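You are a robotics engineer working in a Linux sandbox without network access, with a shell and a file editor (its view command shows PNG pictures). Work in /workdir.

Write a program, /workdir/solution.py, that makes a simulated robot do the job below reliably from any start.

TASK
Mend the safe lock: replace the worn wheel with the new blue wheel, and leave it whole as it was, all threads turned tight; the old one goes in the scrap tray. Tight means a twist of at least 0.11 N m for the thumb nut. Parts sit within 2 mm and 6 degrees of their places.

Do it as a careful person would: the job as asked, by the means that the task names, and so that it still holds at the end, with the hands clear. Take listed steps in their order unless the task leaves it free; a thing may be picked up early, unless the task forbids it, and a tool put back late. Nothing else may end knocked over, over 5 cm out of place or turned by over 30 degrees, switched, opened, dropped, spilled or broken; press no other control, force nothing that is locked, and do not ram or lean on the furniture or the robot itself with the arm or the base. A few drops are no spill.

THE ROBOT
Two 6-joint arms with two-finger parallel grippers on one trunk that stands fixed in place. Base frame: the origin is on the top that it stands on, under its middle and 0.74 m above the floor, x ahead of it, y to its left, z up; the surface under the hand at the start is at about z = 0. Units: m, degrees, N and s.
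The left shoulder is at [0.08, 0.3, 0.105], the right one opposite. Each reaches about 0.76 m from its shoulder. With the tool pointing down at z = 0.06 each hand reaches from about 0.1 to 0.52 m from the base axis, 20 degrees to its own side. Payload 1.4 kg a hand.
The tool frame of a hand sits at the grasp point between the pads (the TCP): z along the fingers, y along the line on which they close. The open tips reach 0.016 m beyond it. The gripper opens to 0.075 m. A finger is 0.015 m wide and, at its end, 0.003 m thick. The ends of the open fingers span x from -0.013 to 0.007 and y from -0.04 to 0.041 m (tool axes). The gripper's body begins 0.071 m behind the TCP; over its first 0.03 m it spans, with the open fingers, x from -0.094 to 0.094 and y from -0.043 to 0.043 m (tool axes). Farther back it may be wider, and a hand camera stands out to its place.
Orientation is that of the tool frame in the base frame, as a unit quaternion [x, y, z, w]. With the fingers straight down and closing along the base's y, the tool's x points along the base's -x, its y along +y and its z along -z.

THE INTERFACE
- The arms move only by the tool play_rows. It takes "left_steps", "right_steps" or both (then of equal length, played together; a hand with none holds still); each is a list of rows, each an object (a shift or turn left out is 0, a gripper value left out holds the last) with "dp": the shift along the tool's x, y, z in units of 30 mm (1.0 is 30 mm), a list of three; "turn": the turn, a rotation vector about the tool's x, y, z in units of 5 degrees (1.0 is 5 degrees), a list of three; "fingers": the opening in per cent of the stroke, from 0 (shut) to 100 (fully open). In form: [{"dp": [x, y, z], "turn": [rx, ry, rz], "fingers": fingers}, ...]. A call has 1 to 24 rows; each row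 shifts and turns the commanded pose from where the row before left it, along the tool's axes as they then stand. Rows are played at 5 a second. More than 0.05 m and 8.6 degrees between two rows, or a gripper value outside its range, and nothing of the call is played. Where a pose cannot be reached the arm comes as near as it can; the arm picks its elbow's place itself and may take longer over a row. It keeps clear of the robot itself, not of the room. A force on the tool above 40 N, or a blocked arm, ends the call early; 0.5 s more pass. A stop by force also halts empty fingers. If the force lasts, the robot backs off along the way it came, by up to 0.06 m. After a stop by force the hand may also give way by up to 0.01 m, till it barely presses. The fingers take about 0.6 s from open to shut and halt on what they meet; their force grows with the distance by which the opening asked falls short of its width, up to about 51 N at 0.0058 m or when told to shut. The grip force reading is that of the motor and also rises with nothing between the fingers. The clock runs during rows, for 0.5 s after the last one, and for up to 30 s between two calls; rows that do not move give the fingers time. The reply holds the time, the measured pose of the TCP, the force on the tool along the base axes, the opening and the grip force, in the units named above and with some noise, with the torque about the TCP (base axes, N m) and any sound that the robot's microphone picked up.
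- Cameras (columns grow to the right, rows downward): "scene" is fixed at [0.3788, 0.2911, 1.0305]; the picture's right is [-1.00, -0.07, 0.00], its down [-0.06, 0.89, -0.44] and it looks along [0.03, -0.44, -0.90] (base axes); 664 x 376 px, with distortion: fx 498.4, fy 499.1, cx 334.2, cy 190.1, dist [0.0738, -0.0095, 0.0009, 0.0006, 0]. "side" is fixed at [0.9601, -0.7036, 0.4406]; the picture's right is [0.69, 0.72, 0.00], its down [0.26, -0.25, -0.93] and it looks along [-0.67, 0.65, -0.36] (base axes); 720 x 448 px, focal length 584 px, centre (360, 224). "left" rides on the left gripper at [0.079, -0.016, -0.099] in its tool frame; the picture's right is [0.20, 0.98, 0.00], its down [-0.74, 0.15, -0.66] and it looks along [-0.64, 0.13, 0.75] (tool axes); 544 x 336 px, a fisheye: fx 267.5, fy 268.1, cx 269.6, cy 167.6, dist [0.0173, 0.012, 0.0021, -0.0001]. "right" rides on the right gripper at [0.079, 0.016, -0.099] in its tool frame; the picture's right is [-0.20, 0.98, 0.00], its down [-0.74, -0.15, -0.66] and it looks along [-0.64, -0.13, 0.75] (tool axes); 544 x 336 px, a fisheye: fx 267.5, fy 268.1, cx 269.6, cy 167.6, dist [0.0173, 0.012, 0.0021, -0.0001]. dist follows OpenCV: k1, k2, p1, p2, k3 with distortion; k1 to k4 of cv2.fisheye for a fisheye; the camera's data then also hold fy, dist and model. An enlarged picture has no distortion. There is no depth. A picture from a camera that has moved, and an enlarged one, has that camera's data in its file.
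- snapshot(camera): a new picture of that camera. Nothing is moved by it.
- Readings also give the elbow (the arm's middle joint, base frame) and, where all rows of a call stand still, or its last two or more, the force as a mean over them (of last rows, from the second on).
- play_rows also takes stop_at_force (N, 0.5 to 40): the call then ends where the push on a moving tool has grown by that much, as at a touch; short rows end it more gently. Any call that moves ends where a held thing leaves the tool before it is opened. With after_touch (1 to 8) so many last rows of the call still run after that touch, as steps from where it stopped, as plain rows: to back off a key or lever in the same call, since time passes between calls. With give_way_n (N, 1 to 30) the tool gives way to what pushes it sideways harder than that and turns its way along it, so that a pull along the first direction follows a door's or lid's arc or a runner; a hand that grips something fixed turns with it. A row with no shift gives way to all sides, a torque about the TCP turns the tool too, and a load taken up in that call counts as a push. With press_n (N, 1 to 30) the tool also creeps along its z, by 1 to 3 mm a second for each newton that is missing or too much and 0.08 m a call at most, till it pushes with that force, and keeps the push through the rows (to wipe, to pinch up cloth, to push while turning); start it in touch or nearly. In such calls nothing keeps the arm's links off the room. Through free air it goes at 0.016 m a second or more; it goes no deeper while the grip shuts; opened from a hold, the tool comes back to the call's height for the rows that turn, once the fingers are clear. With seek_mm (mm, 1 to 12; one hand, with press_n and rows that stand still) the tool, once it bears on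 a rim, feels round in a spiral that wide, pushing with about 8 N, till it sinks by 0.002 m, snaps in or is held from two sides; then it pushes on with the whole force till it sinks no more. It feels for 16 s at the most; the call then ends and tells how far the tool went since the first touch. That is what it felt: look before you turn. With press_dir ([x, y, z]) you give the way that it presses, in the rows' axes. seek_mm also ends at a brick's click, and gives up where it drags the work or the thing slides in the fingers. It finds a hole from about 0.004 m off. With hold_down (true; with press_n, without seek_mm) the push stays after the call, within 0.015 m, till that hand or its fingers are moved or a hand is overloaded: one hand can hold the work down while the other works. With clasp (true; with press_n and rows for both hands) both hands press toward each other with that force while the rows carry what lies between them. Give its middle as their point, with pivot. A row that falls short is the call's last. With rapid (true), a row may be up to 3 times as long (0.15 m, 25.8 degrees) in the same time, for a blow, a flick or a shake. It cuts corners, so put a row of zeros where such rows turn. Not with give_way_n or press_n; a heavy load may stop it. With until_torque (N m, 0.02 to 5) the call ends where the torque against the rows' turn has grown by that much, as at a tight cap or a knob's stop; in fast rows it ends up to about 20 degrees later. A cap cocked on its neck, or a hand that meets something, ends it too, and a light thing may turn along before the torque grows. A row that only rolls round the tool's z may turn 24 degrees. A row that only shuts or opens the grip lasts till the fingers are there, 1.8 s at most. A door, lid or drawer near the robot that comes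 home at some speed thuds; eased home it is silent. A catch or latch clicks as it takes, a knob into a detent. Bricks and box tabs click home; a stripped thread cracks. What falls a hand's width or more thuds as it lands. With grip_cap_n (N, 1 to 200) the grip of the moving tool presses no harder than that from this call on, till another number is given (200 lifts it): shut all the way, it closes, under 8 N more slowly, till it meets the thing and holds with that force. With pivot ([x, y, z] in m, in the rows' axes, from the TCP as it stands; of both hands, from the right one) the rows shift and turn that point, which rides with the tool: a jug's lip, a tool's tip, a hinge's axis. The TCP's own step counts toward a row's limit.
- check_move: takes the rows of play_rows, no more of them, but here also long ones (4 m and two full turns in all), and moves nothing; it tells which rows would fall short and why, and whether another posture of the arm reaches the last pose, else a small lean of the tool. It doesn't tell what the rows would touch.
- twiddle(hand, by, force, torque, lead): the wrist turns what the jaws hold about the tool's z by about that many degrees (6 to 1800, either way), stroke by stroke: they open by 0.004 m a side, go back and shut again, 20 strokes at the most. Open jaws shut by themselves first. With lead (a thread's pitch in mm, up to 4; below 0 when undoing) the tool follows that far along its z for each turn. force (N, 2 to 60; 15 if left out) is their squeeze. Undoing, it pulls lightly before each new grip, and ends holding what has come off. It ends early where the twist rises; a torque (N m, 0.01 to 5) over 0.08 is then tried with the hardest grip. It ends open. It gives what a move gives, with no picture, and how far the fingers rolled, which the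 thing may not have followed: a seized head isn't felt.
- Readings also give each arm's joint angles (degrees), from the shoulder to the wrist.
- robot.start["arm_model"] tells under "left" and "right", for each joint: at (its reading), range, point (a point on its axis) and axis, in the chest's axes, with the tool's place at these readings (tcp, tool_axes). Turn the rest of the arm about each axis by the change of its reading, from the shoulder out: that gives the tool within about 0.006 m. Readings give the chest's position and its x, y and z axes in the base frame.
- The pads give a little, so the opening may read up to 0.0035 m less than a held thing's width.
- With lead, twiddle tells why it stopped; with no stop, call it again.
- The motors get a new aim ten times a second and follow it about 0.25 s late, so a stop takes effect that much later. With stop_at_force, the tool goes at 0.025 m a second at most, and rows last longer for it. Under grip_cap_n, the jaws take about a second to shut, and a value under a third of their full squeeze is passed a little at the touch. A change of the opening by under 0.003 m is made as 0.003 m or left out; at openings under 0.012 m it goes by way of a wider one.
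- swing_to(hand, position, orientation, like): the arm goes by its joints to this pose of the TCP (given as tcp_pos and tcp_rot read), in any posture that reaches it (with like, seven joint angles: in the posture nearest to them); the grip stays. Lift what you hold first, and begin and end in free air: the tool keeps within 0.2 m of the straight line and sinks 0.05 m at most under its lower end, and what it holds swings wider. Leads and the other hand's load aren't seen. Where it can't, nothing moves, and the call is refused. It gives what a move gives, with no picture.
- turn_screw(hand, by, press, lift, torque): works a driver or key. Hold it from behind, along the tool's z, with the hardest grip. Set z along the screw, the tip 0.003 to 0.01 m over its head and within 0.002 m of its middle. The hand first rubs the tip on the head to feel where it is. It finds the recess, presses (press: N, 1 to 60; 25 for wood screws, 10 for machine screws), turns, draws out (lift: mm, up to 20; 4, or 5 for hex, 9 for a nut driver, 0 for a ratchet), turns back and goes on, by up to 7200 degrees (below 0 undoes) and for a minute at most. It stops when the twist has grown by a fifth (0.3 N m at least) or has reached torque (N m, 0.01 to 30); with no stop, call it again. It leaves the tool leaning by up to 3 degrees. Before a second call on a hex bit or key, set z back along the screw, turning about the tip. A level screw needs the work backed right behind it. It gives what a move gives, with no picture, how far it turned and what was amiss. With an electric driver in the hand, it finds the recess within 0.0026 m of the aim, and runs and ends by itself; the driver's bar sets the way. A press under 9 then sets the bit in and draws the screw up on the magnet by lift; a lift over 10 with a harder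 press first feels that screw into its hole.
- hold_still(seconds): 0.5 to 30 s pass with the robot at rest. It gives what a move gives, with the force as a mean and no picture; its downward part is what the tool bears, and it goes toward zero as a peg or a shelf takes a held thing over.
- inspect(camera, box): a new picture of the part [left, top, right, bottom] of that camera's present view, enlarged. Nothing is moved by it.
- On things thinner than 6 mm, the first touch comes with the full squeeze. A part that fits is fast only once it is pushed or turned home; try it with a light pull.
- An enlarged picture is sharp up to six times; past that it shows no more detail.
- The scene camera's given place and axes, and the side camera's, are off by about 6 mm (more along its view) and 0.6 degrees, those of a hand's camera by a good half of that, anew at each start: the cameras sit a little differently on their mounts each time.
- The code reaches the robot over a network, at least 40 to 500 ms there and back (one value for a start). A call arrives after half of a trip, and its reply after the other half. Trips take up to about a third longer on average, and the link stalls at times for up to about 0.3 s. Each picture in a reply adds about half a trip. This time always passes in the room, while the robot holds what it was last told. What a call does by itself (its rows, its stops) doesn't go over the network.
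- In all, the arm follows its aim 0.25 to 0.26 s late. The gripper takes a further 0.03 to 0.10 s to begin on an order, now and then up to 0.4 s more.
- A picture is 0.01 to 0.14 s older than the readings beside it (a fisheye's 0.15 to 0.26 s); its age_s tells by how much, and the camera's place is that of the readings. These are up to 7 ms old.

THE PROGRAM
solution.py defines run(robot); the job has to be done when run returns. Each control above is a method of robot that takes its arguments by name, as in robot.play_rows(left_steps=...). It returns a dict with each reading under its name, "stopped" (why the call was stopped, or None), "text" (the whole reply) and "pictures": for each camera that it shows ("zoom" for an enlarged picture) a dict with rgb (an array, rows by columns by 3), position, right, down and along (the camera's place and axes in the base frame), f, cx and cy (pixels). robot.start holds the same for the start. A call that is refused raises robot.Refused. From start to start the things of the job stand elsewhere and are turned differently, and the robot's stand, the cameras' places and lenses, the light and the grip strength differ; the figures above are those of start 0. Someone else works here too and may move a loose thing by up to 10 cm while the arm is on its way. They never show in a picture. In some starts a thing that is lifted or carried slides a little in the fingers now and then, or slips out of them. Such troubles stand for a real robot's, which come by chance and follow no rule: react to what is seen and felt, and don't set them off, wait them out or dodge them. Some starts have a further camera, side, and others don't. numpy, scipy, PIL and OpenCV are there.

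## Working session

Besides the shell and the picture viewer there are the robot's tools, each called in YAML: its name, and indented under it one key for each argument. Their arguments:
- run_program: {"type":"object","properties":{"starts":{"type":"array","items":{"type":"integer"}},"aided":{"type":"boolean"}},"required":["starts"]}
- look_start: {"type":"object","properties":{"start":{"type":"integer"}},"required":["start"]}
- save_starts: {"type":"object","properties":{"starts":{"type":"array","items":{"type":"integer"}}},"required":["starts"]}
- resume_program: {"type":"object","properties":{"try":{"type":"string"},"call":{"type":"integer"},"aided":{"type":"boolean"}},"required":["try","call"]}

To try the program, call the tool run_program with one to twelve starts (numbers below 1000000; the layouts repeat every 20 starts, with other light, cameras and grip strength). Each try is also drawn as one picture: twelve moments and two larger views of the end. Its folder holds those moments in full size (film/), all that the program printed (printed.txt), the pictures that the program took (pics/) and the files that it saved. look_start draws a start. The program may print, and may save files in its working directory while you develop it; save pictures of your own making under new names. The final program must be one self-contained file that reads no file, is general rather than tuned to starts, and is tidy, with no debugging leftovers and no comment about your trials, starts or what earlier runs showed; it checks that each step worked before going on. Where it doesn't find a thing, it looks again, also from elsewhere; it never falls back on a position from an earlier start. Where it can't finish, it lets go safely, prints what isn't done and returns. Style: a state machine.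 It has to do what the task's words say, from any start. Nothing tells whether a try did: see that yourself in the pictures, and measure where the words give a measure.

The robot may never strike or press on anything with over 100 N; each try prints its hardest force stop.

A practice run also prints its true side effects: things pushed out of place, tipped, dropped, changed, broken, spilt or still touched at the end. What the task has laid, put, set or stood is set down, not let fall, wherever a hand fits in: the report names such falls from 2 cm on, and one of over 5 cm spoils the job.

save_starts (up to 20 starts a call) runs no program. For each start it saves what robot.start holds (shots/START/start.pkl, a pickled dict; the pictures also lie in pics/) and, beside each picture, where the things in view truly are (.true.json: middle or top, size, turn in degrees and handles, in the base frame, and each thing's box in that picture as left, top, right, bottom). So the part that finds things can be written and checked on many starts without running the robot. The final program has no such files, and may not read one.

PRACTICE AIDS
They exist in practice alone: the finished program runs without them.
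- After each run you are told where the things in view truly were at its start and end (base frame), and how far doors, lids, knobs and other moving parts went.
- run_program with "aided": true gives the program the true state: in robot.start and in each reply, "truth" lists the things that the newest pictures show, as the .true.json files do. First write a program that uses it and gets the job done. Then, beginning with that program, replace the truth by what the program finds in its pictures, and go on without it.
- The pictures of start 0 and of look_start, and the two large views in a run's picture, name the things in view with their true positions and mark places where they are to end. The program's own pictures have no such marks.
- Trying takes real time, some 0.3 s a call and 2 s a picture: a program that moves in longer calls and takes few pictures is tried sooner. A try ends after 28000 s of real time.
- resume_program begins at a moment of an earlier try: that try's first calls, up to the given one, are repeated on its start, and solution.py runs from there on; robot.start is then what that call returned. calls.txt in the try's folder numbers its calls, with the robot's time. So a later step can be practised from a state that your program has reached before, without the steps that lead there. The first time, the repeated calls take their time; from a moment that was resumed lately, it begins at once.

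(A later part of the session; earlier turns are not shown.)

```bash
cd /workdir && wc -l src/*.py dbg.py && cat solution.py && cat build.sh && cat src/g_job.py
```

```text
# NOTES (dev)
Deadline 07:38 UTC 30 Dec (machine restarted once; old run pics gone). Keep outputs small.
   92 src/a_geometry.py
  325 src/b_vision.py
  115 src/c_models.py
  297 src/d_arm.py
  220 src/e_bench.py
  287 src/f_hands.py
  389 src/g_job.py
  126 dbg.py
 1851 total
import sys; sys.path.insert(0,'/workdir')
import dbg
from dbg import *
def prepare(job,R):
    job.astray=True
def run(robot):
    dbg.main(robot,saved='/workdir/runs/030_start56/st/168.pkl',prepare=prepare,stop=lambda j,n:n=='loosen',most=6)
#!/bin/bash
cd /workdir; cat src/*.py > ${1:-lib.py}


# ---------------------------------------------------------------- the job

ASIDE, SCRAP, LOCK, UPRIGHT = "laid aside", "put in the scrap tray", "fitted", "turned upright"
STEPS = ([(part, ASIDE) for part in (*NUTS, HOOD, CAM, RED_WHEEL, SPACER)] + [(WORN_WHEEL, SCRAP)]
         + [(part, LOCK) for part in (NEW_WHEEL, SPACER, RED_WHEEL, CAM, HOOD, *NUTS)])
SPARES = (NEW_WHEEL, STAND.height), (TRAY, 0.0)
TROUBLES_PER_STEP = 16
MOST_TURNING = 12 * 360 * DEG


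class Job:
    """A state machine: each state is a method that does its work, checks it, and returns the next state."""

    def __init__(self, robot):
        self.arms = [Arm(robot, side) for side in ("left", "right")]
        self.bench = Bench(robot)
        self.arm = self.hand = self.home = None
        self.steps, self.troubles, self.astray, self.lost_at = list(STEPS), 0, False, {}
        self.threaded, self.turned, self.idle_twist = set(NUTS), {}, [0.0]
        self.resume = self.find_lock

    @property
    def part(self):
        return self.steps[0][0]

    @property
    def destination(self):
        return self.steps[0][1]

    # -- getting ready

    def find_lock(self):
        """Look with the scene camera; if that does not do, again with one hand after the other drawn back."""
        lock = self.spot_lock()
        for arm in self.arms:
            if lock is None:
                start = arm.goal
                self.draw_back(arm)
                lock = self.spot_lock()
                arm.move(start, stride=15 * MM)
        if lock is None:
            raise Trouble("the lock is not made out")
        bench = self.bench
        bench.places[BASE] = upright(lock[:3, 3] * (1, 1, 0), yaw_of(lock))
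        for part, destination in STEPS:
            if destination != LOCK:
                bench.places[part] = bench.seat(part)
                bench.seated.add(part)
        return self.choose_arm

    def spot_lock(self):
        bench = self.bench
        if not bench.search(CLOSED_LOCK, bench.scene, np.array([0.35, 0.0, 0.0]), 0.55):
            return None
        lock = bench.places.pop(CLOSED_LOCK)
        oriented = bench.orient_lock(lock, bench.scene)
        return None if oriented is None else upright(lock[:3, 3], yaw_of(oriented))

    @staticmethod
    def draw_back(arm):
        arm.regain_aim()
        arm.shift((-0.13, 0, 0), stride=15 * MM)

    def choose_arm(self):
        """The nearer arm works, unless it stands behind the lock, where the leaflet is in its way."""
        bench, lock = self.bench, self.bench.places[BASE]
        self.arms.sort(key=lambda arm: arm.reach(lock[:3, 3]) + 0.5 * max(0, carry(inverse(lock), arm.pivots[0])[1]))
        self.arm = bench.arm = self.arms[0]
        self.hand, self.home = Hand(self.arm, bench), self.arm.goal
        bench.see_bare()
        self.draw_back(self.arm)
        for thing, level in SPARES:
            bench.search(thing, bench.scene, lock[:3, 3] + UP * level, 0.45)
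        self.home, self.resume = self.arm.goal, self.check_camera
        return self.check_camera

    def check_camera(self):
        """Turn the hand till its fingertips stand out well from what lies behind them."""
        arm, tries = self.arm, []
        for degrees in 0, 50, 90, -50, -90:
            swing = turn(UP * degrees * DEG * np.sign(self.home[1, 3]))
            arm.move(frame(self.home[:3, 3], swing @ self.home[:3, :3]), opening=FULL_OPENING)
            tries.append(arm.find_mount())
            if tries[-1][1] > 0.9:
                break
        mount, share = max(tries, key=lambda one: one[1])
        if share < GOOD_SHARE:
            raise Trouble("the hand camera does not make out the fingertips")
        arm.mount, self.resume = mount, self.check_arm
        return self.check_arm

    def check_arm(self):
        """Look at the lock from several places to learn how far the readings are off, and feel the joints' friction."""
        arm, lock = self.arm, self.bench.places[BASE]
        along = min(yaw_of(lock), yaw_of(lock) + np.pi, key=lambda yaw: abs(wrapped(yaw - arm.bearing(lock[:3, 3]))))
        for back, swing, height, room in (45, 0, 100, 55), (20, 25, 90, 20), (0, -20, 85, 10), (0, 0, 90, 10):
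            tool = tool_at(carry(upright(lock[:3, 3], along), np.array([-back, 0, height]) * MM), along + swing * DEG)
            arm.move(tool)
            arm.ease_to(tool)
            self.bench.see_lock(room * MM)
        arm.find_friction()
        self.resume = self.find_spares
        return self.find_spares

    def find_spares(self):
        bench, lock = self.bench, self.bench.places[BASE][:3, 3]
        for thing, level in SPARES:
            if thing not in bench.places and not any(
                    bench.search(thing, eye, lock + UP * level, 0.45) for eye in self.outlooks(lock)):
                raise Trouble(f"the {thing.name} is nowhere to be seen")
        bench.places[STAND] = upright(bench.places[NEW_WHEEL][:3, 3] * (1, 1, 0))
        idle = self.arms[1]
        if length(idle.goal[:2, 3] - bench.places[TRAY][:2, 3]) < 0.25:
            idle.regain_aim()
            idle.shift(UP * 0.12, stride=15 * MM)
        self.resume = self.next_move
        return self.next_move

    def outlooks(self, centre):
        """Offers the cameras in turn, with the hand where it is and then at other places round the centre."""
        self.hand.rise()
        for tool in [None, *self.hand.viewpoints(centre), self.home]:
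            if tool is not None:
                self.hand.travel(tool, opening=None if self.bench.held else FULL_OPENING)
            yield from (self.arm, self.bench.scene)

    def find_again(self, thing):
        """Look for the thing round its last place, then farther off; gives the form in which it lies."""
        bench = self.bench
        last = bench.places.pop(thing)
        lost_at = self.lost_at.setdefault(thing, last[:3, 3] * (1, 1, 0))
        ring = [turn(UP * k * 60 * DEG) @ (1.5 * SEARCH_SPAN, 0, 0) for k in range(6)]
        try:
            for centre in lost_at + [np.zeros(3), *ring]:
                for eye in self.outlooks(centre) if bench.behind_lock(centre) < SEARCH_SPAN else ():
                    form = bench.look_round(thing, eye, centre)
                    if form:
                        return form
        finally:
            bench.places.setdefault(thing, last)
        raise Trouble(f"the {thing.name} is nowhere to be seen")

    # -- one part after the other

    def next_move(self):
        if not self.steps:
            return self.withdraw
        if self.part in self.threaded:
            return self.loosen if self.destination == ASIDE else self.run_down
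        if not self.bench.held:
            return self.find_part if self.astray else self.approach
        if self.destination == SCRAP:
            return self.scrap
        if self.destination == UPRIGHT and self.hand.can_tip():
            return self.tip
        fits = self.destination == LOCK and self.hand.suits(self.part, self.bench.in_hand, self.bench.seat(self.part), 0.2 * DEG)
        return self.insert if fits else self.lay_aside

    def step_done(self):
        print(f"{self.part.name}: {self.destination}")
        self.steps.pop(0)
        self.troubles = 0
        return self.next_move

    def strokes(self):
        return self.hand.choose_strokes(carry(self.bench.seat(self.part), UP * 6 * MM))

    def loosen(self):
        arm, hand, nut, stroke = self.arm, self.hand, self.part, self.strokes()[::-1]
        while self.turned.get(nut, 0) < MOST_TURNING:
            hand.reach_for_nut(nut, stroke[0])
            hand.pinch_nut(nut, FULL_GRIP)
            arm.move(*stroke[1::2], stroke[-1], swing=STROKE_SWING, rapid=True)
            self.turned[nut] = self.turned.get(nut, 0) + 7.5 * DEG * (len(stroke) - 1)
            if hand.comes_free():
                self.threaded.remove(nut)
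                hand.now_holding(nut, upright(carry(arm.pose(), (0, 0, TIP)) - UP * 1.5 * MM, yaw_of(self.bench.seat(nut))))
                hand.rise()
                self.bench.see_held()
                return self.next_move
            hand.unpinch_nut(nut)
        self.turned[nut] = 0
        raise Trouble(f"the {nut.name} does not come off")

    def grasp(self):
        """A grasp in which the part can go straight on; failing that, any in which it can be taken."""
        hand, part, pose = self.hand, self.part, self.bench.places[self.part]
        if part in FALLEN_NUTS:
            grasp = next((grasp for grasp in part.grasps if hand.suits(part, grasp, pose)), None)
        else:
            grasp = hand.choose_grasp(part, pose, self.bench.seat(part))
        if grasp is None:
            grasp = hand.choose_grasp(part, pose)
        if grasp is None:
            self.astray = True
            raise Trouble(f"the fingers cannot get at the {part.name}")
        return grasp

    def approach(self):
        """Make sure from a safe height that the part lies where it was last seen."""
        hand, bench, part = self.hand, self.bench, self.part
        if part not in bench.seated:
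            hand.travel(hand.raised(bench.places[part] @ inverse(self.grasp())), opening=part.width + JAW_ROOM)
            if not bench.see(part, 16 * MM):
                return self.find_part
        return self.pick

    def find_part(self):
        bench = self.bench
        if self.destination == UPRIGHT:
            fallen, _ = self.steps.pop(0)
            bench.places[self.part] = bench.places.pop(fallen)
        part, self.astray = self.part, True
        bench.seated.discard(part)
        form = self.find_again(part)
        self.astray, foot = False, bench.places[form][:3, 3]
        if form is not part:
            del bench.places[part]
            self.steps.insert(0, (form, UPRIGHT))
        elif self.destination == SCRAP and TRAY.distance(bench.places[TRAY], foot) == 0:
            return self.step_done
        elif length(foot[:2] - bench.seat(part)[:2, 3]) < 4 * MM and foot[2] < part.entry:
            bench.seated.add(part)
            self.threaded |= {part} & set(NUTS)
        raise Trouble(f"the {form.name} lay elsewhere than expected")

    def pick(self):
        hand, bench, part = self.hand, self.bench, self.part
        expected, grasp = bench.places[part], self.grasp()
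        hand.hover(part, grasp, 8 * MM)
        if part in bench.seated:
            bench.see_lock()
        if not bench.see(part):
            return self.find_part
        if length(difference(bench.places[part], expected)[3:]) > 5 * DEG:
            raise Trouble(f"the {part.name} is turned otherwise than thought")
        self.lost_at.clear()
        hand.take(part, grasp)
        hand.rise()
        bench.see_held()
        return self.next_move

    def tip(self):
        self.hand.tip()
        return self.find_part

    def lay_aside(self):
        hand, bench, part, taken = self.hand, self.bench, self.part, []
        while not hand.set_down(pose := hand.choose_spot(part, taken)):
            taken.append(pose[:3, 3])
            hand.rise()
        if not bench.see(part):
            raise Trouble(f"the {part.name} is not where it was laid")
        return self.step_done if self.destination == ASIDE else self.next_move

    def scrap(self):
        hand, bench, part = self.hand, self.bench, self.part
        if not hand.lay_in_tray():
            self.find_again(TRAY)
            raise Trouble("the scrap tray is not where it was")
        hand.rise()
        if not bench.see(part, 25 * MM) or TRAY.distance(bench.places[TRAY], bench.places[part][:3, 3]) > 0:
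            raise Trouble(f"the {part.name} is not seen in the tray")
        return self.step_done

    def insert(self):
        arm, hand, bench, part = self.arm, self.hand, self.bench, self.part
        if not hand.thread_on(part):
            raise Trouble(f"the {part.name} does not go on")
        if part in NUTS:
            return self.start_thread
        if hand.lower(bench.held_pose()[2, 3] - part.seat[2, 3], 4 * MM) > 2.5 * MM:
            bench.see_held()
            if hand.lower(bench.held_pose()[2, 3] - part.seat[2, 3], 6 * MM) > 2.5 * MM:
                raise Trouble(f"the {part.name} sticks on its way down")
        hand.let_go()
        bench.seated.add(part)
        return self.check_seat

    def check_seat(self):
        bench, part = self.bench, self.part
        yaw = yaw_of(bench.places[part])
        bench.places[part] = upright(bench.seat(part)[:3, 3], yaw)
        self.arm.ease_to(self.arm.goal)
        bench.see_lock()
        if not bench.see(part, 4 * MM):
            raise Trouble(f"the {part.name} is not seen in its place")
        off = difference(bench.places[part], bench.seat(part))
        if length(off[:3]) > 1.8 * MM or (part is not SPACER and abs(off[5]) > 3.5 * DEG):
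            raise Trouble(f"the {part.name} sits {length(off[:3]) / MM:.1f} mm and {off[5] / DEG:.1f} degrees off")
        return self.step_done

    def start_thread(self):
        """Press the nut lightly on the thread and give it its first turn before letting go."""
        arm, hand, bench, nut = self.arm, self.hand, self.bench, self.part
        hand.lower(bench.held_pose()[2, 3] - nut.seat[2, 3] - 5 * MM, 3 * MM)
        axis = frame(bench.seat(nut)[:3, 3])
        twists = [axis @ upright((0, 0, 0), -k * 7.5 * DEG) @ inverse(axis) @ arm.goal for k in range(1, 21)]
        arm.move(*itertools.takewhile(lambda tool: arm.margin(tool) > 1.5 * DEG, twists), swing=8 * DEG)
        hand.let_go()
        bench.seated.add(nut)
        self.threaded.add(nut)
        return self.run_down

    def run_down(self):
        """Turn the nut as far as it was undone, in a grip so light that it slips once the nut is down."""
        arm, hand, nut, stroke = self.arm, self.hand, self.part, self.strokes()
        self.idle_twist = []
        for _ in range(int(np.ceil(max(self.turned[nut], 2 * np.pi) / (7.5 * DEG * (len(stroke) - 1))))):
            hand.reach_for_nut(nut, stroke[0])
            hand.pinch_nut(nut, LIGHT_GRIP)
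            arm.move(*(shifted(tool, -UP * MM) for tool in (*stroke[1::2], stroke[-1])), swing=STROKE_SWING, rapid=True)
            self.idle_twist.append(arm.twist())
            hand.unpinch_nut(nut)
        self.turned[nut] = 0
        self.bench.places[nut] = self.bench.seat(nut)
        return self.tighten

    def tighten(self):
        """Turn in small steps with the full grip till the twist has grown well past what counts as tight."""
        arm, hand, nut, stroke = self.arm, self.hand, self.part, self.strokes()
        idle = np.median(self.idle_twist)
        for _ in range(4):
            hand.reach_for_nut(nut, stroke[0])
            hand.pinch_nut(nut, FULL_GRIP)
            twists = []
            for tool in arm.route(stroke[0], stroke[-1], 1.0, 4 * DEG):
                arm.move(tool, swing=2 * DEG)
                twists.append(arm.twist() - idle)
                if len(twists) > 3 and twists[-1] > 2 * TIGHT and twists[-2] > TIGHT:
                    break
            hand.unpinch_nut(nut)
            if np.sort(twists)[-2:].mean() > 1.5 * TIGHT:
                print(f"{nut.name}: turned with {max(twists):.2f} N m")
                return self.check_nut
        self.steps.insert(0, (nut, ASIDE))
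        raise Trouble(f"the {nut.name} does not get tight")

    def check_nut(self):
        bench, nut = self.bench, self.part
        self.arm.shift(UP * 16 * MM)
        bench.see_lock()
        if not bench.see(nut, 4 * MM) or bench.places[nut][2, 3] > nut.seat[2, 3] + 1.8 * MM:
            raise Trouble(f"the {nut.name} is not seen down on the hood")
        return self.step_done

    # -- endings and mishaps

    def withdraw(self):
        self.hand.travel(self.home, opening=FULL_OPENING)
        print("The lock is mended.")

    def recover(self):
        """Get the hand into free air, and take note if a part has left it."""
        arm, bench = self.arm, self.bench
        if arm:
            part = bench.held
            if part and not self.hand.holds(part):
                bench.places[part] = upright(bench.held_pose()[:3, 3] * (1, 1, 0), yaw_of(bench.held_pose()))
                bench.held, self.astray = None, True
            if not bench.held:
                arm.grip(self.part.width + JAW_ROOM)
            self.hand.rise()
            arm.regain_aim()
        return self.resume

    def give_up(self):
        """Lay down what is held, and take the hand out of the way."""
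        if self.arm:
            self.recover()
            if self.bench.held:
                self.hand.set_down(self.hand.choose_spot(self.bench.held))
            self.hand.travel(self.home)


def run(robot):
    job = Job(robot)
    state = job.find_lock
    while state and job.troubles <= TROUBLES_PER_STEP + 3:
        try:
            state = state()
        except (Trouble, ValueError, robot.Refused) as trouble:
            print(f"Trouble: {trouble}.")
            job.troubles += 1
            state = job.recover if job.troubles <= TROUBLES_PER_STEP else job.give_up
    for part, destination in job.steps:
        print(f"Not done: the {part.name} is not {destination}.")
```

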